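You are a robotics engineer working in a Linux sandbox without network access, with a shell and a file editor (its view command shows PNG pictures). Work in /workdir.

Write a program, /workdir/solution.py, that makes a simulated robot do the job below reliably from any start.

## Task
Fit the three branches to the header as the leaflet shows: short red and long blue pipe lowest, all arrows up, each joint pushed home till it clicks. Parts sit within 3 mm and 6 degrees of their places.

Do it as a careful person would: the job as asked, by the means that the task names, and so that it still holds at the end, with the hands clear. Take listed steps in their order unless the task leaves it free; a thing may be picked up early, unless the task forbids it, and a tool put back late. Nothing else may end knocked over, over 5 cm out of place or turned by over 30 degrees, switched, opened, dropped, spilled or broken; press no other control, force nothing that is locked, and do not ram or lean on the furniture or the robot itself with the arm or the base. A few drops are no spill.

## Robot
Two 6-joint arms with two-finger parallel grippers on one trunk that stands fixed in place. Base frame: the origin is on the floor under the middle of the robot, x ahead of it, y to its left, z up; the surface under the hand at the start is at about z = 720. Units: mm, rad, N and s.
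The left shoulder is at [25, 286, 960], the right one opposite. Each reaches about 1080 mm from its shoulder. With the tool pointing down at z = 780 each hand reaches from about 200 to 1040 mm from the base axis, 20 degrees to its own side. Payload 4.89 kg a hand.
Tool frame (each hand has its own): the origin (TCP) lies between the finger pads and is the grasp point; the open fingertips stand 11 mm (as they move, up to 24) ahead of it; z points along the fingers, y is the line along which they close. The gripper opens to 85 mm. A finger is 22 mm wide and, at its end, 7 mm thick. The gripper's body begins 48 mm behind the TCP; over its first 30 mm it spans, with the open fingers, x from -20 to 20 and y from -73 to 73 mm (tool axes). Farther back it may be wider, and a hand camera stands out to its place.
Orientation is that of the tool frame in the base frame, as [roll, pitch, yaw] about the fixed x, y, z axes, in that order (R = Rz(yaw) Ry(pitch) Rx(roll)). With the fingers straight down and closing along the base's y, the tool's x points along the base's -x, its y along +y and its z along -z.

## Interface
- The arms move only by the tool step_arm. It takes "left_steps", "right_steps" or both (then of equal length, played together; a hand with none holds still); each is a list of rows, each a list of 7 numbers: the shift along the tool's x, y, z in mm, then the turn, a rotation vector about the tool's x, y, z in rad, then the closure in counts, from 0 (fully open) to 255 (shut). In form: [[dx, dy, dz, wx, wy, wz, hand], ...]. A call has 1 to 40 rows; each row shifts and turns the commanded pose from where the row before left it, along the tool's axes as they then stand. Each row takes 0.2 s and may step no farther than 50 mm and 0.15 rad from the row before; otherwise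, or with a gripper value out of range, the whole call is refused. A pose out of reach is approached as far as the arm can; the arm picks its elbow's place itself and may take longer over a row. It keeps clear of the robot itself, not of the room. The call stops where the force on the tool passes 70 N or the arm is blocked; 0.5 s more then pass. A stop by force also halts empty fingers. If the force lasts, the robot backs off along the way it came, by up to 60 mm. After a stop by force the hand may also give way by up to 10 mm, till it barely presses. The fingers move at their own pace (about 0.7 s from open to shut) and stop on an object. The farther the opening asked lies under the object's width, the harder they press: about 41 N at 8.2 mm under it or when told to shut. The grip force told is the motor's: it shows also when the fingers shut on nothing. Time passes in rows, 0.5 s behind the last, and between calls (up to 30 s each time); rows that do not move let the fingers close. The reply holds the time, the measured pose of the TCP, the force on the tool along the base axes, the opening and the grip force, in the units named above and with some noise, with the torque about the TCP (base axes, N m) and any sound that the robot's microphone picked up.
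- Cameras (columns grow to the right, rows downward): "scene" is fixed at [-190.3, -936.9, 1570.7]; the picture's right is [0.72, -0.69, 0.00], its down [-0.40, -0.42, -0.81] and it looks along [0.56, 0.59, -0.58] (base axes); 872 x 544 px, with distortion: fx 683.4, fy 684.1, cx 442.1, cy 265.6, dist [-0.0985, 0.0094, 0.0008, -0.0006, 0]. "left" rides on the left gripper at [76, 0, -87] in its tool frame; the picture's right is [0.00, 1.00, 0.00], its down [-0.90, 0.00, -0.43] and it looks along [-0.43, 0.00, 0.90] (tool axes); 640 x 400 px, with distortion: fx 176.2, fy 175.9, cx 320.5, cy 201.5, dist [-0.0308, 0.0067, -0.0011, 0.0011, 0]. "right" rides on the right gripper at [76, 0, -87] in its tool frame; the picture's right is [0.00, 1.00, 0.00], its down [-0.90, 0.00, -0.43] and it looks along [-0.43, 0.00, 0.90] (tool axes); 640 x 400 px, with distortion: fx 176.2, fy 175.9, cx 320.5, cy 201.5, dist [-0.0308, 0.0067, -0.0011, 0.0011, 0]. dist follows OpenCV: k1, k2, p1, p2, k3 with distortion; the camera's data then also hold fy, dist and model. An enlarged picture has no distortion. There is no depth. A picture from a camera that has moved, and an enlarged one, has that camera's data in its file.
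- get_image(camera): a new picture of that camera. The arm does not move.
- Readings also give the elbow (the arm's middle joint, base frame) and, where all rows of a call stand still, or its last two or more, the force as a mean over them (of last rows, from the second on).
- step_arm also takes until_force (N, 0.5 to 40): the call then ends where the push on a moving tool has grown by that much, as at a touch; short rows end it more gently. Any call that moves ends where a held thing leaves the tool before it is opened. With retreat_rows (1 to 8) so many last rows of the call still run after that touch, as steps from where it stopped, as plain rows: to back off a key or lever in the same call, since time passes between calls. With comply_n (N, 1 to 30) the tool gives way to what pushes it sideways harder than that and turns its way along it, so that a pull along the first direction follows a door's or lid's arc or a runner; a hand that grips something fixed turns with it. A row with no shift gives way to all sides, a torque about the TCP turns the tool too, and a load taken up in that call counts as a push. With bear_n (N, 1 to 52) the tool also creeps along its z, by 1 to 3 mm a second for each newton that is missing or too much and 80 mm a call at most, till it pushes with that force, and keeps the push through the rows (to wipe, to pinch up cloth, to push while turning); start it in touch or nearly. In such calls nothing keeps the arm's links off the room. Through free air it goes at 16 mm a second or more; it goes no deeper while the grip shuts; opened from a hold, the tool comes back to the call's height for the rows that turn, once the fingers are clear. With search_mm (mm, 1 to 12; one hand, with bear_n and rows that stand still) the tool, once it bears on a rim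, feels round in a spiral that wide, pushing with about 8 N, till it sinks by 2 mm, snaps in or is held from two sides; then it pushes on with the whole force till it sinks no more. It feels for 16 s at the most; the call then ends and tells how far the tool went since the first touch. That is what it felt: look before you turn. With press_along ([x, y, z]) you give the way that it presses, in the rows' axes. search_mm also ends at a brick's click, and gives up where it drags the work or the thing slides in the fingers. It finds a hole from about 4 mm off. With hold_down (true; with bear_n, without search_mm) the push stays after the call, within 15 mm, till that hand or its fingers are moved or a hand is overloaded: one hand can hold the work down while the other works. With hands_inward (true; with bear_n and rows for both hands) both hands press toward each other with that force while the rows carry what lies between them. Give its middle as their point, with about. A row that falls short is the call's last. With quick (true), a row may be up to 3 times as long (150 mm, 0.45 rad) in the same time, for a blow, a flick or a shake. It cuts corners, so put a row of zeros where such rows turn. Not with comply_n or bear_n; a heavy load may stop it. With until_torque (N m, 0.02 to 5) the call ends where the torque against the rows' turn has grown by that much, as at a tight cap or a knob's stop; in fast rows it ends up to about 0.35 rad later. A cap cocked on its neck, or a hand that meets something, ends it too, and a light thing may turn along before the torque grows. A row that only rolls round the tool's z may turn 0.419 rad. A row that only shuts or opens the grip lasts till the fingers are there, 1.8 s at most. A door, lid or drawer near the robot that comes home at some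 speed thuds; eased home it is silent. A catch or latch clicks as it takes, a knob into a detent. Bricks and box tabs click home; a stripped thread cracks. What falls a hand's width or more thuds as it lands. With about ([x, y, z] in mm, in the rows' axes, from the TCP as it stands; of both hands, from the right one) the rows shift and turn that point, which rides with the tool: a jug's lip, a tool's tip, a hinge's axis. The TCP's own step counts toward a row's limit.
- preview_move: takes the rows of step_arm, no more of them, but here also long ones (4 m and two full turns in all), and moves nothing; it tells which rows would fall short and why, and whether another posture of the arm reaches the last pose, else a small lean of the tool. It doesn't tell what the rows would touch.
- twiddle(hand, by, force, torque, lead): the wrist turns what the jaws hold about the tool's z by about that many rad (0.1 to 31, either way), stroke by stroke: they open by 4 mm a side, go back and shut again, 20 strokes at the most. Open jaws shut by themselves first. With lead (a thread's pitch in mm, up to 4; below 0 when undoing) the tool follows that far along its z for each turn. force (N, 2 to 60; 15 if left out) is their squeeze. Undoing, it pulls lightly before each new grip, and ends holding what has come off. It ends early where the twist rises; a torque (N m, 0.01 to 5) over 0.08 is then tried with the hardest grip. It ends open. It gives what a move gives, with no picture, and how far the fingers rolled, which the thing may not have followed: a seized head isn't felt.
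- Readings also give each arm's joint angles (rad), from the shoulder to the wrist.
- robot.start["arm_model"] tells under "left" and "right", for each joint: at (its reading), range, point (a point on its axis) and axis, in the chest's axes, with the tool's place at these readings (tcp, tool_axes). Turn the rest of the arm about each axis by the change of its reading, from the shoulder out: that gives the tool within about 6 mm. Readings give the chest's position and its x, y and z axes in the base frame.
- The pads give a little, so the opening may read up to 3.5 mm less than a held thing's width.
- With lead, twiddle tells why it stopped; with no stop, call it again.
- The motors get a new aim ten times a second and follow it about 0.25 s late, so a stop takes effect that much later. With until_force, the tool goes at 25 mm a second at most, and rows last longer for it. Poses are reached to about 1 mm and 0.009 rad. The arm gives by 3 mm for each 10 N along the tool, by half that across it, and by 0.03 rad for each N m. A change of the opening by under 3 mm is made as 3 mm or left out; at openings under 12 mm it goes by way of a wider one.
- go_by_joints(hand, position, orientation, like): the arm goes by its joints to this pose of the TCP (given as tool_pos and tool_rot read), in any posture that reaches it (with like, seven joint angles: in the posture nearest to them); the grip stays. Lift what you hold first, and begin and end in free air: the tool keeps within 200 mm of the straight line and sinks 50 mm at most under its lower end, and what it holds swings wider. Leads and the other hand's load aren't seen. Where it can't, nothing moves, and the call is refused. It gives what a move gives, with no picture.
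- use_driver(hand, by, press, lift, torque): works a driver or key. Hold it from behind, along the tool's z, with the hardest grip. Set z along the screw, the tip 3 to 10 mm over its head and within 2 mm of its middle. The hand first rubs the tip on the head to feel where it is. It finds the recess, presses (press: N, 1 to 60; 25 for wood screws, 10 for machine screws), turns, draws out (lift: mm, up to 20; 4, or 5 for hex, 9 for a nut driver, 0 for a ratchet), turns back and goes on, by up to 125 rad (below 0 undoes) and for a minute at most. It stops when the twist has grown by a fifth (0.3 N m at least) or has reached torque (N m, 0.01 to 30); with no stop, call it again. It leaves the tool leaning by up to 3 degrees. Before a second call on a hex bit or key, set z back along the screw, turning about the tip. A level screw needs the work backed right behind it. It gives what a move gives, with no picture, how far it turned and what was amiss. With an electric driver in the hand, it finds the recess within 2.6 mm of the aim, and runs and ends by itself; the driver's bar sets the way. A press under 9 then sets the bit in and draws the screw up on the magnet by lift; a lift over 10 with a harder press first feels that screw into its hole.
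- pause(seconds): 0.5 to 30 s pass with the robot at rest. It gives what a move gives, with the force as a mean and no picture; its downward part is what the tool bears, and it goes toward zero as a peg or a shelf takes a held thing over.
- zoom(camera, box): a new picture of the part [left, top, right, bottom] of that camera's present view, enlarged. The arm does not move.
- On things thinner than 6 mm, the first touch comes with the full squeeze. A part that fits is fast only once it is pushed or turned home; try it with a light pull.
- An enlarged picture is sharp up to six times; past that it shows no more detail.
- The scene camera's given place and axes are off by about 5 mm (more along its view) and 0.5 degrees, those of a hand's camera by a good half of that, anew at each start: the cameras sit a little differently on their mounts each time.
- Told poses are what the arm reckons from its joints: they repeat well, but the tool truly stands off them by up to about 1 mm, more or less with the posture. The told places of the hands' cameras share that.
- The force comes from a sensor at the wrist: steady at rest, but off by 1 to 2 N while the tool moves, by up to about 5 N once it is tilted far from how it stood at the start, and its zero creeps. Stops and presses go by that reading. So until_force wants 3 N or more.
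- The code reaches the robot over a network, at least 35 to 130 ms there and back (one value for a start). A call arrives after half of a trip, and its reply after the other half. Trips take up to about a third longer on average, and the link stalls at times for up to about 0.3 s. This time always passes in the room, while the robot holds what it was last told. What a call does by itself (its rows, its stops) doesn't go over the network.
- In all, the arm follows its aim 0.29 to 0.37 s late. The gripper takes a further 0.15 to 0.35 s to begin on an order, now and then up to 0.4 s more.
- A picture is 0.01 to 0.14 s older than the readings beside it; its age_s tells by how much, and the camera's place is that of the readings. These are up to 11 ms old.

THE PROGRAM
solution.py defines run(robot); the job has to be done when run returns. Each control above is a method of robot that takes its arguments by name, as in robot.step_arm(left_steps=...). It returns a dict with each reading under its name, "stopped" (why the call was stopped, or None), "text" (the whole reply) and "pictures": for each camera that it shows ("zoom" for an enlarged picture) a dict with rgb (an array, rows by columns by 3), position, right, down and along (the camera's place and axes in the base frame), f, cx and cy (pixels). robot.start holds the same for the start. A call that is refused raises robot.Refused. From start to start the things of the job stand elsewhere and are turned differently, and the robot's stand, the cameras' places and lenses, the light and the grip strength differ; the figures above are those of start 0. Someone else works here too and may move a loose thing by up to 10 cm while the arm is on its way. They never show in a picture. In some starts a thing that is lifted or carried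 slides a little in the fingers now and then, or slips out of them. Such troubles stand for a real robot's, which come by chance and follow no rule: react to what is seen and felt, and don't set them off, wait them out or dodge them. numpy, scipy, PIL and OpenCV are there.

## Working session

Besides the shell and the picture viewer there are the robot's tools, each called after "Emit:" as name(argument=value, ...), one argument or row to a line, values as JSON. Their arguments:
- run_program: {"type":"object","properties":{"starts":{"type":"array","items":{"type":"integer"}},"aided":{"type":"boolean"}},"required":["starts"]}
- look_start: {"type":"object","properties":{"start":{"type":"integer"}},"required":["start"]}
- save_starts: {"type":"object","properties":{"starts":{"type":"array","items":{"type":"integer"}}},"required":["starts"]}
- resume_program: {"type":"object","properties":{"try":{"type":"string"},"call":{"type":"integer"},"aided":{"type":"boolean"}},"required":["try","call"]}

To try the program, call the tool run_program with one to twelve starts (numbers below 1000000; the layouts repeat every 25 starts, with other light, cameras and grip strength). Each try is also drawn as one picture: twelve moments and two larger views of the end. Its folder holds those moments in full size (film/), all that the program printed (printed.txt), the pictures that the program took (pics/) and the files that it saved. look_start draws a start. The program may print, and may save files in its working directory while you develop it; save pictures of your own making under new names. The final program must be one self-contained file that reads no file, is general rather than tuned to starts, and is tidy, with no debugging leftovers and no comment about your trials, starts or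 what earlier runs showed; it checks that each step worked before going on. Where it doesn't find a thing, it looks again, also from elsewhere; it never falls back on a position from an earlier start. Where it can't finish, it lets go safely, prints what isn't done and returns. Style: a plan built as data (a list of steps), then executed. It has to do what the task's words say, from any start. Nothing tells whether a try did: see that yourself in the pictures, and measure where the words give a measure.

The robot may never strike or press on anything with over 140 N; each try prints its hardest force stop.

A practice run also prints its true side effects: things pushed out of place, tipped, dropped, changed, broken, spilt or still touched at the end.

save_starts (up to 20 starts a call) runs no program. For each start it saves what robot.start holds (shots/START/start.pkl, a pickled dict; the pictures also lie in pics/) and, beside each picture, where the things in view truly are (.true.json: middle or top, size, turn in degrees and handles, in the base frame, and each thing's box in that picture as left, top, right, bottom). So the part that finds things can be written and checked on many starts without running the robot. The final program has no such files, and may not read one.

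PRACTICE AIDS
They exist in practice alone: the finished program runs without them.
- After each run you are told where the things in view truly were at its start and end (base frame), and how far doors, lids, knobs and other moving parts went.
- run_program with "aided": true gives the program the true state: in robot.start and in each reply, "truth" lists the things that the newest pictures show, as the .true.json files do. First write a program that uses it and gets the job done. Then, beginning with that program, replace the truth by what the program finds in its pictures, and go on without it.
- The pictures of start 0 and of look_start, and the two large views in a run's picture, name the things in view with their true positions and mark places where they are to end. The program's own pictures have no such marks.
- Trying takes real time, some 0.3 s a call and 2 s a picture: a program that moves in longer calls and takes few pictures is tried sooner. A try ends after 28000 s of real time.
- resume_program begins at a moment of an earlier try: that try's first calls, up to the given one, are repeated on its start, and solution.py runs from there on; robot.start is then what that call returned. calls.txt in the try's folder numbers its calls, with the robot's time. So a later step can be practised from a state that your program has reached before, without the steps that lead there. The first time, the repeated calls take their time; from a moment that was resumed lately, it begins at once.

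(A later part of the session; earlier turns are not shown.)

```bash
cd /workdir && ls && cat build.sh && wc -l src/* && cat src/a_geom.py src/b_kit.py
```

```text
build.sh
core.py
dev
exp_lib.py
mont.py
pics
runs
shots
solution.py
src
start0
v
#!/bin/bash
# build.sh [dev tail]: concatenates the sources into solution.py
cd /workdir; cat src/[a-y]_*.py > core.py; cat core.py ${1:-src/z_run.py} > solution.py
  128 src/a_geom.py
  164 src/b_kit.py
  182 src/c_arm.py
  190 src/d_vision.py
    1 src/z_run.py
  665 total
"""Fits the three branches to the pipe header, layer by layer as the leaflet shows.

Every part is found in pictures, taken with a slanted grip so that the hand can stand it up,
measured again over its joint, and pushed down until the click is heard. Units: mm, rad, N.
"""
from dataclasses import dataclass
from functools import lru_cache
from itertools import product

import cv2
import numpy as np
from scipy import ndimage
from scipy.spatial.transform import Rotation

UP = np.array([0.0, 0.0, 1.0])
TABLE_Z = 720.0


class Trouble(Exception):
    """A step did not work; it may be tried again."""


# ---------------------------------------------------------------- geometry

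def unit(v):
    v = np.asarray(v, float)
    return v / np.linalg.norm(v, axis=-1, keepdims=True)


def level(angle):
    """The horizontal direction at this azimuth."""
    return np.array([np.cos(angle), np.sin(angle), 0.0])


def turn(rotvec):
    return Rotation.from_rotvec(rotvec).as_matrix()


def angle_between(a, b):
    return float(np.arccos(np.clip(unit(a) @ unit(b), -1, 1)))


def axes(z, x_hint):
    """The rotation with this z axis and its x axis as near as can be to the hint."""
    z = unit(z)
    y = unit(np.cross(z, x_hint))
    return np.column_stack([np.cross(y, z), y, z])


class Pose:
    def __init__(self, p=(0, 0, 0), R=None):
        self.p = np.array(p, float)
        self.R = np.eye(3) if R is None else np.array(R, float)

    x = property(lambda self: self.R[:, 0])
    y = property(lambda self: self.R[:, 1])
    z = property(lambda self: self.R[:, 2])

    def __call__(self, points):
        return np.asarray(points, float) @ self.R.T + self.p

    def __matmul__(self, other):
        return Pose(self(other.p), self.R @ other.R)

    def inv(self):
        return Pose(-self.p @ self.R, self.R.T)

    def local(self, points):
        return (np.asarray(points, float) - self.p) @ self.R

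    def shifted(self, shift):
        return Pose(self.p + shift, self.R)

    def nudged(self, change):
        """Shifted and turned by six numbers in its own axes."""
        return self @ Pose(change[:3], turn(change[3:]))


class Solid:
    """A box (three half sizes) or a cylinder along z (radius and half length)."""

    def __init__(self, pose, half):
        self.pose, self.half = pose, np.array(half, float)
        self.reach = float(np.linalg.norm(self.half))

    def placed(self, pose):
        return Solid(pose @ self.pose, self.half)

    def distance(self, points):
        q = self.pose.local(points)
        if len(self.half) == 2:
            q = np.stack([np.hypot(q[..., 0], q[..., 1]), q[..., 2]], -1)
        q = np.abs(q) - self.half
        return np.linalg.norm(np.maximum(q, 0), axis=-1) + np.minimum(q.max(-1), 0)

    def skin(self, spacing):
        """Points on the surface."""
        lines = [np.linspace(-h, h, int(np.ceil(2 * h / spacing)) + 1) for h in self.half]
        if len(self.half) == 3:
            grid = np.stack(np.meshgrid(*lines), -1).reshape(-1, 3)
            return self.pose(grid[np.isclose(np.abs(grid), self.half).any(1)])
        around = np.linspace(0, 2 * np.pi, max(8, int(7 * self.half[0] / spacing)), endpoint=False)
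        return self.pose([self.half[0] * level(a) + z * UP for a in around for z in lines[1]])


def box(xs, ys, zs):
    spans = np.array([xs, ys, zs], float)
    return Solid(Pose(spans.mean(1)), np.abs(spans[:, 1] - spans[:, 0]) / 2)


def rod(a, b, radius):
    a, b = np.array(a, float), np.array(b, float)
    hint = np.eye(3)[np.argmin(np.abs(b - a))]
    return Solid(Pose((a + b) / 2, axes(b - a, hint)), (radius, np.linalg.norm(b - a) / 2))


def distances(solids, points, limit=60.0):
    """For each point the distance to the nearest solid, told up to the limit."""
    flat = points.reshape(-1, 3)
    result = np.full(len(flat), limit)
    if len(flat):
        low, high = flat.min(0), flat.max(0)
        middle, spread = (low + high) / 2, np.linalg.norm(high - low) / 2
        for solid in solids:
            if solid.distance(middle) < spread + limit:
                result = np.minimum(result, solid.distance(flat))
    return result.reshape(points.shape[:-1])


# ---------------------------------------------------------------- the kit

# Colours as log(red / green), log(blue / green) and how far they scatter.
COLOURS = {"mat": (-0.14, -0.08, 0.045), "wood": (0.13, -0.23, 0.055), "dark wood": (0.23, -0.34, 0.07),
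           "slate": (-0.11, 0.11, 0.045), "grey": (0.0, 0.01, 0.045), "red": (0.75, -0.03, 0.17),
           "blue": (-0.40, 0.52, 0.14), "brass": (0.22, -0.80, 0.15)}
VIVID = ("red", "blue", "brass")


class Shape:
    """A rigid thing as its solids and the edges that a camera may see on it."""

    def __init__(self):
        self.solids, self.barrels, self.edges = [], [], []

    def add_line(self, a, b, colour=None, spacing=2.5):
        count = max(2, int(np.linalg.norm(np.subtract(b, a)) / spacing))
        points = np.linspace(a, b, count + 2)[1:-1]
        self.edges.append((points, np.tile(unit(np.subtract(b, a)), (count, 1)), colour))

    def add_loop(self, corners, colour=None, spacing=2.5):
        for a, b in zip(corners, corners[1:] + corners[:1]):
            self.add_line(a, b, colour, spacing)

    def add_ring(self, middle, radius, colour=None):
        angles = np.linspace(0, 2 * np.pi, int(2.6 * radius), endpoint=False)
        spokes = np.array([level(a) for a in angles])
        self.edges.append((middle + radius * spokes, np.cross(UP, spokes), colour))

    def add_barrel(self, foot, length, radii, colour):
        foot = np.array(foot, float)
        self.barrels.append((foot, length, radii, colour))
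        self.solids.append(Solid(Pose(foot + UP * length / 2), (min(radii), length / 2)))

    def add_hexagon(self, low, high, colour):
        corners = [HEX_CORNER * level(k * np.pi / 3) for k in range(6)]
        for z in (low, high):
            self.add_loop([c + z * UP for c in corners], colour)
        for corner in corners:
            self.add_line(corner + low * UP, corner + high * UP)
        for k in range(3):
            pose = Pose(UP * (low + high) / 2, turn(UP * k * np.pi / 3))
            self.solids.append(Solid(pose, (HEX_CORNER / 2, HEX_FLAT, (high - low) / 2)))

    def outline(self, eye):
        """Points, tangents and colours of the edges that show from the eye (in the shape's frame)."""
        edges = list(self.edges)
        for foot, length, radii, colour in self.barrels:
            dx, dy, _ = eye - foot
            if np.hypot(dx, dy) > 1.3 * max(radii):
                for side in (1, -1):
                    spoke = level(np.arctan2(dy, dx) + side * np.arccos(max(radii) / np.hypot(dx, dy)))
                    a, b = foot + radii[0] * spoke, foot + radii[1] * spoke + length * UP
                    points = np.linspace(a, b, max(1, int(length / 2)) + 2)[1:-1]
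                    edges.append((points, np.tile(unit(b - a), (len(points), 1)), colour))
        points, tangents = (np.vstack([e[k] for e in edges]) for k in (0, 1))
        colours = np.concatenate([[VIVID.index(c) if c in VIVID else -1] * len(p) for p, _, c in edges])
        shown = ~hidden(points, eye, self.solids, -0.12)
        return points[shown], tangents[shown], colours[shown]

    def placed(self, pose):
        return [solid.placed(pose) for solid in self.solids]


def hidden(points, eye, solids, margin):
    """Which of the points lie behind a solid as seen from the eye."""
    steps = np.array([0.7, 2, 4, 7, 11, 16, 22, 29, 37, 46, 56, 68, 82, 98])
    rays = points[:, None] + steps[:, None] * unit(eye - points)[:, None]
    return distances(solids, rays, 5.0).min(1) < margin


HEX_FLAT, HEX_CORNER = 14.0, 16.2
JOINT_DEPTH = 22.0
HANDLE_AT = 25.5


class Part(Shape):
    """A loose part. Its origin is its middle, z is the way that is to point up, x is to face the front.

    sections: (length, lower radius, upper radius, colour) from the bottom up; no radii for a hexagon.
    bores: inner radii at the bottom and the top. arrow: how it shows which end is up, if its shape doesn't.
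    """

    def __init__(self, name, sections, bores, arrow=None, handle=False):
        super().__init__()
        self.name, self.sections, self.arrow, self.handle = name, sections, arrow, handle
        self.length = sum(s[0] for s in sections)
        self.hexagon = any(s[1] is None for s in sections)
        self.radius = max(s[1] or HEX_FLAT for s in sections)
        z = -self.length / 2
        for length, lower, upper, colour in sections:
            if lower is None:
                self.add_hexagon(z, z + length, colour)
            else:
                self.add_barrel(z * UP, length, (lower, upper), colour)
                if lower == upper:
                    self.add_ring(z * UP, lower, colour)
                    self.add_ring((z + length) * UP, upper, colour)
            z += length
        for end, bore in zip((-1, 1), bores):
            if bore:
                self.add_ring(end * self.length / 2 * UP, bore)
        if handle:
            self.add_barrel((HANDLE_AT, 0, -22), 32, (3.8, 3.8), "blue")
            self.solids.append(rod((15, 0, 0), (HANDLE_AT, 0, 0), 4))
        self.points = np.vstack([s.skin(6) for s in self.solids])

    def radius_at(self, z):
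        ends = np.cumsum([s[0] for s in self.sections]) - self.length / 2
        section = self.sections[min(int(np.searchsorted(ends, z)), len(ends) - 1)]
        return HEX_FLAT if section[1] is None else (section[1] + section[2]) / 2


def pipe(name, length, radius, colour):
    return Part(name, [(length, radius, radius, colour)], (radius - 2.2,) * 2, arrow="white")


def stop_end(name, radius, colour):
    sections = [(22, radius, radius, "steel"), (12, radius - 0.2, radius - 0.2, colour),
                (2, radius - 0.2, radius - 2.2, colour)]
    return Part(name, sections, (radius - 2.1, 0))


def valve(name, body, colour, handle):
    socket = (22, 13.5, 13.5, "steel")
    return Part(name, [socket, (body, None, None, colour), socket], (11.4, 11.4), "black", handle)


PARTS = {part.name: part for part in (
    pipe("short red pipe", 66, 11, "red"), pipe("long red pipe", 88, 11, "red"),
    pipe("short blue pipe", 66, 11, "blue"), pipe("long blue pipe", 88, 11, "blue"),
    pipe("thick grey pipe", 66, 11, "grey"), pipe("thin grey pipe", 88, 7.5, "grey"),
    valve("check valve", 24, "brass", False), valve("ball valve", 30, "steel", True),
    Part("reducer", [(22, 13.5, 13.5, "steel"), (3, 13, 13, "steel"), (10, 13, 10, "steel"),
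                     (22, 10, 10, "steel")], (11.4, 7.9)),
    stop_end("red stop end", 13.5, "red"), stop_end("blue stop end", 13.5, "blue"),
    stop_end("white stop end", 10, "white"))}

# The kit's frame lies on the table under the header's middle: x to the back, y toward the red branch.
BRANCH_Y = {"red": 95.0, "blue": 0.0, "white": -95.0}
BOARD_TOP, STAND_TOP, RACK_TOP, RIM = 12.0, 22.0, 34.0, 84.0
BOARD = box((-120, 140), (-370, 370), (-20, BOARD_TOP))
STAND = box((-50, 50), (-170, 170), (0, STAND_TOP))
RACK = box((-73, 93), (237, 343), (0, RACK_TOP))
RACK_HOLES = [np.array([x, y, 16.0]) for x in (-50, 10, 70) for y in (260, 320)]
PEGS = [rod((x, -320, 0), (x, -320, 22), 8) for x in (-70, 10, 90)]
MAIN_PIPE = [rod((0, -165, 48), (0, 165, 48), 14)] + [
    box((-17, 17), (y - 7, y + 7), (STAND_TOP, 58)) for y in (-145, -47.5, 47.5, 145)]


def header_shape():
    shape = Shape()
    shape.solids += MAIN_PIPE
    for colour, y in BRANCH_Y.items():
        shape.add_barrel((0, y, RIM - JOINT_DEPTH), JOINT_DEPTH, (13.5, 13.5), "steel")
        shape.add_ring((0, y, RIM), 13.5)
        shape.add_ring((0, y, RIM), 11.4)
        shape.add_ring((-22, y, STAND_TOP), 7.5, colour)
    return shape


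HEADER = header_shape()
```

```bash
cd /workdir && cat src/c_arm.py src/d_vision.py
```

```text
# ---------------------------------------------------------------- the robot

CAMERA_AT = np.array([76.0, 0.0, -87.0])
CAMERA_AXES = np.array([[0, 1, 0], [-0.903, 0, -0.43], [-0.43, 0, 0.903]])
UPPER_ARM, FOREARM, WRIST_OFFSET, WRIST_LINK, TOOL_LENGTH = 425.0, 392.0, 134.0, 100.0, 242.0
MAX_TWIST = 2.98


def fingertip(width):
    """How far the fingertips stand ahead of the TCP at this opening."""
    return float(np.sqrt(57.15 ** 2 - (width / 2 - 5) ** 2) - 32.4)


def finger_solids(width):
    half, tip = width / 2, fingertip(width)
    return [solid for side in (1, -1) for solid in (
        box((-11, 11), (side * half, side * (half + 7)), (tip - 38, tip)),
        box((-10, 10), (side * (half + 7), side * (half + 13)), (tip - 38, tip - 6)))]


def palm_solids(width):
    half, tip = width / 2, fingertip(width)
    links = [solid for side in (1, -1) for solid in (
        box((-19, 19), (side * (half + 2), side * (half + 16)), (tip - 60, tip - 38)),
        box((-14, 14), (side * (half + 16), side * (half + 33)), (tip - 60, tip - 42)),
        box((-20, 20), (0, side * (62 + width / 7)), (-92, -46)))]
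    camera = Solid(Pose((84, 0, -98), turn([0, -0.44, 0])), (14, 14, 14))
    return links + [camera, rod((38, 0, -120), (75, 0, -103), 7), rod((0, 0, -96), (0, 0, -200), 40),
                    box((-56, -26), (-19, 19), (-120, -80))]


def hand_solids(width):
    return finger_solids(width) + palm_solids(width)


@lru_cache(maxsize=None)
def finger_points(width):
    return np.vstack([s.skin(3.7) for s in finger_solids(width)])


@lru_cache(maxsize=None)
def hand_points(width):
    return np.vstack([s.skin(12) for s in hand_solids(width)])


class Arm:
    """One arm: its posture for a tool pose, its readings and its moves."""

    def __init__(self, robot, name):
        self.robot, self.name = robot, name
        start = robot.start
        self.shoulder = np.add(start["arm_model"][name]["point"][0], start["chest position"])
        self.side = np.sign(self.shoulder[1])
        self.reading = start
        self.closure = 0
        self.mount = Pose()
        self.cast = None
        self.clicked = False

    @property
    def pose(self):
        rotation = Rotation.from_euler("xyz", self.reading[self.name + "_tool_rot"])
        return Pose(self.reading[self.name + "_tool_pos"], rotation.as_matrix())

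    @property
    def width(self):
        return self.reading[self.name + "_gripper_width"]

    @property
    def force(self):
        return np.array(self.reading[self.name + "_force"])

    def wrist(self, p, z):
        """The wrist's middle, the normal of the arm's plane and the axis of the middle wrist joint."""
        middle = p - TOOL_LENGTH * z
        dx, dy = (middle - self.shoulder)[:2]
        swing = np.arcsin(min(1.0, WRIST_OFFSET / np.hypot(dx, dy)))
        normal = level(np.arctan2(dy, dx) + self.side * swing + np.pi / 2)
        return middle, normal, unit(np.cross(z, normal))

    def twist(self, pose):
        """The angle of the last joint."""
        link = self.wrist(pose.p, pose.z)[2]
        return float(np.arctan2(-link @ pose.y, -link @ pose.x))

    def posed(self, p, z, twist):
        p, z = np.asarray(p, float), unit(z)
        return Pose(p, axes(z, -self.wrist(p, z)[2]) @ turn(-twist * UP))

    def joints(self, pose):
        """Elbow, forearm's end, first wrist joint and wrist's middle; None where out of reach."""
        middle, normal, link = self.wrist(pose.p, pose.z)
        first = middle - WRIST_LINK * link
        end = first + self.side * WRIST_OFFSET * normal
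        span = np.linalg.norm(end - self.shoulder)
        if not 190 < span < UPPER_ARM + FOREARM - 12 or abs(pose.z @ normal) > 0.94:
            return None
        if abs(self.twist(pose)) > MAX_TWIST:
            return None
        bend = np.arccos((UPPER_ARM ** 2 + span ** 2 - FOREARM ** 2) / (2 * UPPER_ARM * span))
        elbow = self.shoulder + UPPER_ARM * turn(-bend * normal) @ unit(end - self.shoulder)
        return elbow, end, first, middle

    def clearance(self, pose, width, solids, load=None):
        """The least distance of hand, load and links from the solids; -inf where out of reach."""
        joints = self.joints(pose)
        if joints is None:
            return -np.inf
        points = hand_points(round(width))
        if load is not None:
            points = np.vstack([points, load])
        links = np.vstack([np.linspace(a, b, 6) for a, b in zip(joints, joints[1:])])
        return min(distances(solids, pose(points)).min(), distances(solids, links, 130.0).min() - 64)

    def solids(self):
        """The arm as an obstacle to the other one."""
        pose = self.pose
        joints = self.joints(pose) or (pose.p - TOOL_LENGTH * pose.z,)
        links = [rod(a - 50 * unit(b - a), b + 50 * unit(b - a), 70) for a, b in zip(joints, joints[1:])]
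        return links + [rod(pose((0, 0, 25)), pose((0, 0, -300)), 105)]

    def between(self, a, b, step):
        """Poses from a to b, one a row, with the last joint kept within its range."""
        twists = self.twist(a), self.twist(b)
        swing = angle_between(a.z, b.z) + abs(twists[1] - twists[0])
        count = int(max(np.linalg.norm(b.p - a.p) / step, swing / 0.11)) + 1
        while True:
            poses = [self.posed(a.p + t * (b.p - a.p), a.z + t * (b.z - a.z), np.interp(t, (0, 1), twists))
                     for t in np.linspace(0, 1, count + 1)]
            if all(np.trace(m.R.T @ n.R) > 1 + 2 * np.cos(0.14) for m, n in zip(poses, poses[1:])):
                return poses[1:]
            count += 1 + count // 4

    def play(self, rows, **options):
        """Runs the rows; tells whether they all ran."""
        for first in range(0, len(rows), 40):
            steps = [[float(v) for v in row] + [self.closure] for row in rows[first:first + 40]]
            self.reading = self.robot.step_arm(**{self.name + "_steps": steps}, **options)
            self.clicked |= "snap" in str(self.reading.get("heard"))
            if self.reading["stopped"]:
                return False
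        return True

    def follow(self, poses, **options):
        changes = [a.inv() @ b for a, b in zip([self.pose] + poses, poses)]
        return self.play([np.r_[c.p, Rotation.from_matrix(c.R).as_rotvec()] for c in changes], **options)

    def move(self, goal, step=30.0, **options):
        return self.follow(self.between(self.pose, goal, step), **options)

    def settle(self, goal, tolerance=0.5):
        """Takes out what is left over from a move."""
        for _ in range(4):
            if np.linalg.norm(self.pose.p - goal.p) < tolerance and np.abs(self.pose.R - goal.R).max() < 0.007:
                break
            self.move(goal, 10.0)

    def facing(self, target, z, twist, distance, sight=UP):
        """The pose in which the camera has the target at this distance along the sight (tool axes)."""
        pose = self.posed(target, z, twist)
        for _ in range(4):
            pose = self.posed(target - pose.R @ (CAMERA_AT + distance * unit(sight)), z, twist)
        return pose

    def look(self, target, zoom):
        """An enlarged picture round the target."""
        lens = self.robot.start["pictures"][self.name]
        height, width = lens["rgb"].shape[:2]
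        ray = CAMERA_AXES @ (self.pose.local(target) - CAMERA_AT)
        spot = ray[:2] / max(ray[2], 1.0)
        square = min(spot @ spot, 4.0)
        spot = spot * (1 + lens["dist"][0] * square + lens["dist"][1] * square ** 2) * lens["f"]
        size = np.array([width, height]) / zoom
        corner = np.clip(spot + (lens["cx"], lens["cy"]) - size / 2, 0, (width, height) - size)
        reply = self.robot.zoom(camera=self.name, box=[int(v) for v in np.r_[corner, corner + size]])
        return View(reply["pictures"]["zoom"], self)

    def open_to(self, width):
        self.closure = int(round(np.interp(width, (0, 22.8, 31.9, 60.0, 85.0), (255, 185, 160, 79, 0))))
        self.play([np.zeros(6)] * 2)


# ---------------------------------------------------------------- pictures

def chroma(rgb):
    """log(red / green) and log(blue / green)."""
    logs = np.log(rgb + 6.0)
    return logs[..., ::2] - logs[..., 1:2]


def colour_cast(rgb):
    """How far the camera shifts the known colours of the mat and the board."""
    pixels = chroma(cv2.GaussianBlur(rgb, (0, 0), 2)[::3, ::3]).reshape(-1, 2)
    known = np.array([COLOURS["mat"][:2], COLOURS["wood"][:2]])
    cast = np.zeros(2)
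    for radius in (0.11, 0.08, 0.06, 0.04, 0.04):
        offsets = [pixels - colour for colour in known]
        near = [o[np.linalg.norm(o - cast, axis=1) < radius] for o in offsets]
        cast = np.mean([np.median(n, 0) for n in near if len(n) > 30] or [cast], 0)
    return cast


def colour_shares(rgb):
    """For each pixel, how well it matches each of COLOURS; the shares sum to 1."""
    table = np.array(list(COLOURS.values()), np.float32)
    apart = ((chroma(rgb)[..., None, :] - table[:, :2]) ** 2).sum(-1) / table[:, 2] ** 2
    likeness = (1 + apart / 8) ** -5 / table[:, 2]
    return likeness / likeness.sum(-1, keepdims=True)


def sample(image, uv):
    spots = uv.reshape(-1, uv.shape[-2], 2).astype(np.float32)
    values = cv2.remap(image, spots, None, cv2.INTER_LINEAR, borderMode=cv2.BORDER_REPLICATE)
    return values.reshape(uv.shape[:-1] + image.shape[2:])


class View:
    """An undistorted picture from a hand's camera."""

    def __init__(self, picture, arm):
        self.arm, self.tool = arm, arm.pose
        self.hand = [solid.placed(self.tool) for solid in hand_solids(arm.width)[:10]]
        self.told = Pose(picture["position"], axes(picture["along"], picture["right"]))
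        self.f, self.middle = picture["f"], np.array([picture["cx"], picture["cy"]])
        self.size = np.array(picture["rgb"].shape[1::-1])
        rgb = picture["rgb"].astype(np.float32)
        if arm.cast is None:
            arm.cast = colour_cast(rgb)
        gains = np.exp(-np.insert(arm.cast, 1, 0)).astype(np.float32)
        self.rgb = cv2.GaussianBlur(rgb * gains, (0, 0), 0.7)
        shares = colour_shares(cv2.GaussianBlur(self.rgb, (0, 0), 0.8))
        self.vivid = np.ascontiguousarray(shares[..., [list(COLOURS).index(c) for c in VIVID]])

    @property
    def camera(self):
        return self.told @ self.arm.mount

    def project(self, points):
        local = self.camera.local(points)
        return local[..., :2] / np.maximum(local[..., 2:], 1.0) * self.f + self.middle

    def holds(self, uv, border=2):
        return ((uv > border) & (uv < self.size - 1 - border)).all(-1)

    def free_of_hand(self):
        mask = np.ones(self.size[::-1], np.float32)
        for solid in self.hand:
            corners = self.project(solid.pose(np.array(list(product((-1, 1), repeat=3))) * (solid.half + 3)))
            cv2.fillConvexPoly(mask, cv2.convexHull(np.clip(corners, -9000, 9000).astype(np.int32)), 0)
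        return mask


class Traces:
    """The strength of edges in pictures, along short lines across a shape's expected outline.

    place(view, change) gives the shape's pose for a vector of small changes; slope holds how far each
    line's crossing moves with each of them.
    """

    def __init__(self, shape, views, place, change, spread, blockers):
        lines = [self.lay(shape, view, place, change, blockers) for view in views]
        self.slope = np.vstack([line[3] for line in lines])
        self.count = len(self.slope)
        self.owner = np.concatenate([np.full(len(line[0]), k) for k, line in enumerate(lines)])
        if self.count:
            self.scatter = float(np.percentile(np.linalg.norm(self.slope * spread, axis=1), 80))
            self.reach = int(np.clip(3 * self.scatter, 8, 90))
            self.strength = np.vstack([self.read(view, *line[:3]) for view, line in zip(views, lines)
                                       if len(line[0])])

    @staticmethod
    def lay(shape, view, place, change, blockers):
        pose = place(view, change)
        points, tangents, colours = shape.outline(pose.local(view.camera.p))
        uv = view.project(pose(points))
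        along = view.project(pose(points + tangents)) - uv
        keep = view.holds(uv, 5) & ~hidden(pose(points), view.camera.p, blockers + view.hand, 0.7)
        keep &= np.linalg.norm(along, axis=1) > 0.25 * view.f / np.linalg.norm(pose(points) - view.camera.p, axis=1)
        points, uv, across = points[keep], uv[keep], unit(along[keep])[:, ::-1] * (1, -1)
        slope = [((view.project(place(view, change + step)(points)) - uv) * across).sum(1) / 1e-4
                 for step in 1e-4 * np.eye(len(change))]
        return uv, across, colours[keep], np.array(slope).T

    def read(self, view, uv, across, colours):
        spots = uv[:, None] + np.arange(-self.reach, self.reach + 1)[:, None] * across[:, None]
        along = across[:, None, ::-1] * (1, -1)
        rgb = np.mean([sample(view.rgb, spots + k * along) for k in (-3, -1.5, 0, 1.5, 3)], 0)
        rise = np.gradient(rgb, axis=1)
        rise -= ndimage.median_filter(rise, (1, 13, 1), mode="nearest")
        rise = np.linalg.norm(rise, axis=2) / (ndimage.uniform_filter1d(rgb.mean(2), 15, axis=1) + 40)
        strength = rise ** 2 / (rise ** 2 + max(0.03, 4 * np.median(rise)) ** 2)
        strength *= 0.75 + 0.25 * rise / np.maximum(ndimage.maximum_filter1d(rise, 9, axis=1), 1e-6)
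        strength *= (rise / np.maximum(ndimage.maximum_filter1d(rise, 5, axis=1), 1e-6)) ** 2
        own = sample(view.vivid, spots)[np.arange(len(uv)), :, colours]
        swing = ndimage.maximum_filter1d(own, 7, axis=1) - ndimage.minimum_filter1d(own, 7, axis=1)
        return strength * np.where(colours[:, None] < 0, 1, 0.45 + 0.75 * swing) * view.holds(spots)

    def at(self, table, changes):
        spot = np.clip(changes @ self.slope.T + self.reach, 0, 2 * self.reach - 1e-3)
        low, rows = spot.astype(int), np.arange(self.count)
        return table[rows, low] + (spot - low) * (table[rows, low + 1] - table[rows, low])

    def pull(self, changes, blur, stiffness, rest):
        """Draws each guess toward the edges near it; gives the guesses and how well they then lie."""
        offsets = np.arange(-self.reach, self.reach + 1)
        mass, moment = (ndimage.gaussian_filter1d(t, blur, axis=1, mode="constant") * blur
                        for t in (self.strength, self.strength * offsets))
        aim, weight = moment / (mass + 1e-9), mass / (mass + 0.25) / blur ** 2
        pairs = (self.slope[:, :, None] * self.slope[:, None]).reshape(self.count, -1)
        for _ in range(4):
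            weights = self.at(weight, changes)
            normal = (weights @ pairs).reshape(len(changes), len(rest), -1) + np.diag(stiffness)
            drive = (weights * self.at(aim, changes)) @ self.slope + stiffness * rest
            changes = np.linalg.solve(normal, drive[..., None])[..., 0]
        return changes, self.at(self.near(blur), changes).mean(1)

    def near(self, blur):
        """The strongest edge close to each place on the lines, less with its distance."""
        steps = np.arange(-int(2.5 * blur), int(2.5 * blur) + 1)
        return ndimage.grey_dilation(self.strength, structure=-0.3 * (steps[None] / blur) ** 2)


def align(shape, views, place, spread, blockers=(), guesses=160):
    """Lays the shape on its edges in the pictures.

    spread tells how far each of the changes may be from zero. Gives the change and, for each picture,
    a score from 0 to about 1 for how much of the outline was found.
    """
    spread = np.array(spread, float)
    change, scores = np.zeros(len(spread)), np.zeros(len(views))
    random = np.random.default_rng(1)
    for share in (1.0, 0.25, 0.0):
        traces = Traces(shape, views, place, change, spread * share, list(blockers))
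        if traces.count < 12:
            return change, np.zeros(len(views))
        changes = random.normal(size=(int(guesses * share) + 1, len(spread))) * spread * share
        changes[0] = 0
        for blur in np.geomspace(np.clip(traces.scatter / 3, 1.5, 10), 1.2, 4 if share else 2):
            changes, fit = traces.pull(changes, blur, 1 / spread ** 2, -change)
            fit -= 0.002 * (((changes + change) / spread) ** 2).sum(1)
            changes = changes[np.argsort(-fit)[:len(changes) // 2 + 1]]
        change = change + changes[0]
        found = traces.at(traces.near(1.5), changes[:1])[0]
        scores = np.array([found[traces.owner == k].sum() / max(12, (traces.owner == k).sum())
                           for k in range(len(views))])
    return change, scores


def fit_pose(shape, pose, views, spread, blockers=(), guesses=160):
    """The shape's pose in the pictures, from a guess; spread is in the shape's own axes."""
    change, scores = align(shape, views, lambda view, c: pose.nudged(c), spread, blockers, guesses)
    return pose.nudged(change), scores


def calibrate(kit, views, arms):
    """Finds the kit and the true seat of both cameras from pictures of the header; gives the kit's pose."""
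    def kit_at(change):
        return kit.nudged(np.r_[change[:3], 0, 0, change[3]])

    def place(view, change):
        seat = change[4 + 6 * arms.index(view.arm):][:6]
        return view.camera @ view.camera.nudged(seat).inv() @ kit_at(change)

    for scale in (1.0, 0.2):
        spread = np.array([3, 3, 1.5, 0.01] + ([3.0] * 3 + [0.006] * 3) * len(arms)) * scale
        change, scores = align(HEADER, views, place, spread, guesses=60)
        kit = kit_at(change)
        for k, arm in enumerate(arms):
            arm.mount = arm.mount.nudged(change[4 + 6 * k:][:6])
    return kit, scores
```

```bash
cd /workdir && cat dev/collect.py dev/util.py dev/t_cal.py; cat exp_lib.py; cat mont.py; ls runs; ls shots/0
```

```text
import pickle
class View:
    def __init__(s,pic,arm):
        s.d=dict(pic=pic,name=arm.name,p=arm.pose.p,R=arm.pose.R,width=arm.width)
def run(robot):
    L,Rr=Arm(robot,'left'),Arm(robot,'right'); log=[]
    T={t['name']:t for t in robot.start['truth']}
    def shot(a,P,z,tag):
        log.append((tag,a.look(np.array(P,float),z).d))
    def tr():
        for t in L.reading.get('truth',[])+Rr.reading.get('truth',[]): T.setdefault(t['name'],t)
    def go(a,pose):
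        if a.joints(pose) is None: print('unreachable',pose.p); return False
        ok=a.move(pose,45)
        if not ok: print(a.reading['stopped'])
        return ok
    for a in (L,Rr):
        go(a,a.posed((600,a.side*260,1110),-UP,0.2*a.side)); shot(a,a.pose((50,0,0)),1,'over')
    tr()
    if 'thin grey pipe' not in T: print('no thin')
    B=np.array(T['thin grey pipe']['centre'])-(0,320,0); H=np.array([B[0]-10,B[1],785])
    for a,o in ((L,Rr),(Rr,L)):
        go(o,o.posed((480,o.side*520,1050),-UP,0))
        s=a.side
        AX=CAMERA_AXES[2]
        for z,tw,D,sight in [(-UP,0.5*s,210,UP),(-UP,2.0*s,290,UP),(-UP,-1.1*s,290,UP),
                       (level(0)*.6-UP*.8,0.4*s,230,(-.25,0,1)),(level(-s*1.2)*.7-UP*.7,-0.7*s,260,(-.25,0,1)),(level(-s*.7)*.7-UP*.7,2.6*s,260,(-.25,0,1))]:
            go(a,a.facing(H,z,tw,D,sight)); shot(a,H,2.4,'cal')
        for dx,dy in [(-190,170),(40,170),(40,450),(-190,450)]:
            P=np.array([B[0]+dx+30,B[1]+s*dy,740]); go(a,Pose(P+(76,0,380-87),np.diag([-1,1,-1]))); shot(a,P,2.6,'survey')
        for n,t in sorted(T.items(),key=lambda q:q[1]['centre'][1]):
            if not any(k in n for k in ('pipe','valve','stop')): continue
            left=n.endswith('pipe')
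            if left!=(a is L): continue
            P=np.array(t['centre'])
            for d in [(-30,65),(20,-65)]:
                pose=Pose(P+(76+d[0],d[1],215-87),np.diag([-1,1,-1]))
                if pose.p[0]>B[0]+170: pose.p[2]+=30; pose.p[0]-=45
                go(a,pose); shot(a,P,4,n)
        go(a,Pose(a.pose.p*(1,1,0)+(0,0,1030),a.pose.R))
    pickle.dump(dict(log=log,truth=T,board=B),open('data.pkl','wb'))
import sys; sys.path.insert(0,'/workdir')
import pickle,glob,time,numpy as np,cv2
from core import *
np.set_printoptions(precision=2,suppress=True,linewidth=200)
class FakeArm:
    def __init__(s,name): s.name=name; s.mount=Pose(); s.cast=None
def load(f,tags=None):
    D=pickle.load(open(f,'rb')); arms={n:FakeArm(n) for n in ('left','right')}; V={}
    for t,d in D['log']:
        if tags and t not in tags and t!='over': continue
        a=arms[d['name']]; a.pose=Pose(d['p'],d['R']); a.width=d['width']
        V.setdefault(t,[]).append(View(d['pic'],a))
    return D,arms,V
FILES=sorted(glob.glob('/workdir/runs/01[01]*/data.pkl'))
def overlay(view,items,scale=1,crop=None,text=''):
    im=np.clip(view.rgb,0,255).astype(np.uint8)[...,::-1].copy()
    im=cv2.resize(im,None,fx=scale,fy=scale,interpolation=cv2.INTER_CUBIC)
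    alluv=[]
    for shape,pose in items:
        P,T,C=shape.outline(pose.local(view.camera.p)); uv=(view.project(pose(P))+.5)*scale-.5; alluv.append(uv)
        for u,v in uv:
            if abs(u)<1e4 and abs(v)<1e4: cv2.circle(im,(int(u*16),int(v*16)),14,(0,255,255),-1,cv2.LINE_AA,4)
    if crop:
        c=(alluv[0].min(0)+alluv[0].max(0))/2; im=cv2.getRectSubPix(im,crop,tuple(map(float,np.round(c))))
    cv2.putText(im,text,(2,12),0,.42,(0,255,0),1)
    return im
def sheet(ims,cols,f='/workdir/v/a.png'):
    h=max(i.shape[0] for i in ims); w=max(i.shape[1] for i in ims)
    ims=[np.pad(i,((0,h-i.shape[0]),(0,w-i.shape[1]),(0,0))) for i in ims]
    while len(ims)%cols: ims.append(ims[0]*0)
    cv2.imwrite(f,np.vstack([np.hstack(ims[i:i+cols]) for i in range(0,len(ims),cols)]))
from util import *
out={}
for i,f in enumerate(FILES):
    D,arms,V=load(f,['cal']); K=Pose(D['board']*[1,1,0]+(-10,0,720))
    t=time.time(); kit,sc=calibrate(K.shifted((2,-2,0)),V['cal'],list(arms.values()))
    print(f[-16:-9],kit.p-K.p,np.degrees(Rotation.from_matrix(kit.R).as_rotvec())[2].round(2),*[np.r_[a.mount.p,np.degrees(Rotation.from_matrix(a.mount.R).as_rotvec())] for a in arms.values()],sc.min().round(2),sc.mean().round(2),round(time.time()-t,1),arms['left'].cast)
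    out[f]=(kit,{n:a.mount for n,a in arms.items()})
    if i==0: sheet([overlay(V['cal'][k],[(HEADER,kit)],1.4) for k in (0,3,4,10)],2)
pickle.dump(out,open('/workdir/dev/cal.pkl','wb'))
import numpy as np, pickle
from scipy.spatial.transform import Rotation as Rot
DOWN=np.diag([-1.,1,-1])
def Rz(d): return Rot.from_euler('z',d,degrees=True).as_matrix()
def Ry(d): return Rot.from_euler('y',d,degrees=True).as_matrix()
def Rx(d): return Rot.from_euler('x',d,degrees=True).as_matrix()
class B:
    def __init__(s,robot):
        s.robot=robot; s.r=robot.start; s.g={'left':0,'right':0}; s.log=[]
    def pose(s,h):
        return np.array(s.r[h+'_tool_pos']), Rot.from_euler('xyz', s.r[h+'_tool_rot']).as_matrix()
    def show(s,h,tag=''):
        r=s.r
        extra={k:str(v)[:70] for k,v in r.items() if not k.startswith(('left','right','chest','truth','text','pictures','time','arm_model','stopped in')) and v}
        print(tag,r['time_s'],r[h+'_tool_pos'],r[h+'_tool_rot'],'F',r[h+'_force'],'T',r[h+'_wrist_torque'],'w',r[h+'_gripper_width'],r[h+'_grasp_force'],extra)
    def move(s,h,p,R=None,g=None,step=45,**kw):
        p=np.array(p,float)
        p0,R0=s.pose(h)
        if R is None: R=R0
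        if g is not None: s.g[h]=g
        rv=Rot.from_matrix(R0.T@R).as_rotvec()
        n=int(max(np.linalg.norm(p-p0)/step,np.linalg.norm(rv)/0.14))+1
        rows=[];Rc=R0
        for i in range(n):
            rows.append([float(x) for x in list(Rc.T@(p-p0)/n)+list(rv/n)+[s.g[h]]])
            Rc=Rc@Rot.from_rotvec(rv/n).as_matrix()
        for i in range(0,n,40):
            s.r=s.robot.step_arm(**{h+'_steps':rows[i:i+40]},**kw)
        return s.r
    def rows(s,h,shifts,**kw):
        R=s.pose(h)[1]
        s.r=s.robot.step_arm(**{h+'_steps':[[float(x) for x in list(R.T@np.array(d,float))+[0,0,0,s.g[h]]] for d in shifts]},**kw)
        return s.r
    def grip(s,h,g,n=3):
        s.g[h]=g
        s.r=s.robot.step_arm(**{h+'_steps':[[0,0,0,0,0,0,g]]*n})
    def zoom(s,h,P,z=6,tag=''):
        p,R=s.pose(h)
        c=p+R@[76,0,-87]; A=np.array([[0,1,0],[-.903,0,-.43],[-.43,0,.903]])@R.T
        q=A@(np.array(P)-c); u=q[:2]/q[2]; r2=u@u; u=u*(1-.0308*r2+.0067*r2*r2)*176+[320.5,201.5]
        w,hh=320/z,200/z
        u=np.clip(u,[w,hh],[640-w,400-hh])
        r=s.robot.zoom(camera=h,box=[int(u[0]-w),int(u[1]-hh),int(u[0]-w)+int(2*w),int(u[1]-hh)+int(2*hh)])
        s.log.append((tag,h,r,s.pose(h)))
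        if len(s.log)==1: print(r.keys(),r['text'])
        return r
    def save(s): pickle.dump(s.log,open('log.pkl','wb'))
    def truth(s,n):
        return [t for t in s.r['truth'] if t['name']==n]
UP=np.array([0,0,1.])
def toolR(a,u,th):
    th=np.radians(th); z=-(a*np.cos(th)+u*np.sin(th)); x=-a*np.sin(th)+u*np.cos(th)
    return np.column_stack([x,np.cross(z,x),z])
def dirn(d): return np.array([np.cos(np.radians(d)),np.sin(np.radians(d)),0])
def counts(w): return int(round(np.interp(w,[0,22.8,31.9,85.2],[250,185,160,0])))
def pick(b,h,c,deg,s,th,cz,w):
    a=dirn(deg); R=toolR(a,UP,th); G=np.array(c,float)+s*a; p=G-R[:,2]*cz
    b.move(h,p+[0,0,150],R,counts(w)); b.move(h,p+[0,0,30],R); b.zoom(h,G,3,'pre'); b.move(h,p,R,step=5,until_force=8); b.show(h,'down')
    b.grip(h,255,2); b.show(h,'shut'); b.move(h,p+[0,0,200],R); b.show(h,'up'); b.zoom(h,b.pose(h)[0]+R[:,2]*cz,3,'held')
def over(b,h,P,az,th,cz,gap=10):
    R=toolR(UP,-dirn(az),th); p=np.array(P,float)-R[:,2]*cz
    b.move(h,p+[0,0,100],R); b.move(h,p+[0,0,gap],R);b.move(h,p+[0,0,gap],R); b.show(h,'over')
    return p,R
import sys,cv2,numpy as np
out=sys.argv[1]; cols=int(sys.argv[2]); w=int(sys.argv[3]); fs=sys.argv[4:]
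ims=[]
for f in fs:
    im=cv2.imread(f); im=cv2.resize(im,(w,int(im.shape[0]*w/im.shape[1])),interpolation=cv2.INTER_AREA)
    cv2.putText(im,'/'.join(f.split('/')[-3:]).replace('pics/','').replace('.png',''),(2,12),0,0.42,(0,255,255),1); ims.append(im)
h=max(i.shape[0] for i in ims)
ims=[np.pad(i,((0,h-i.shape[0]),(0,0),(0,0))) for i in ims]
while len(ims)%cols: ims.append(ims[0]*0)
cv2.imwrite(out,np.vstack([np.hstack(ims[i:i+cols]) for i in range(0,len(ims),cols)]))
002_start0
003_start0
004_start0
005_start0
006_start0
007_start0
008_start0
009_start0
010_start25
011_start26
011_start27
011_start28
011_start29
011_start30
011_start31
011_start32
011_start33
011_start34
011_start35
011_start36
pics
start.pkl
```

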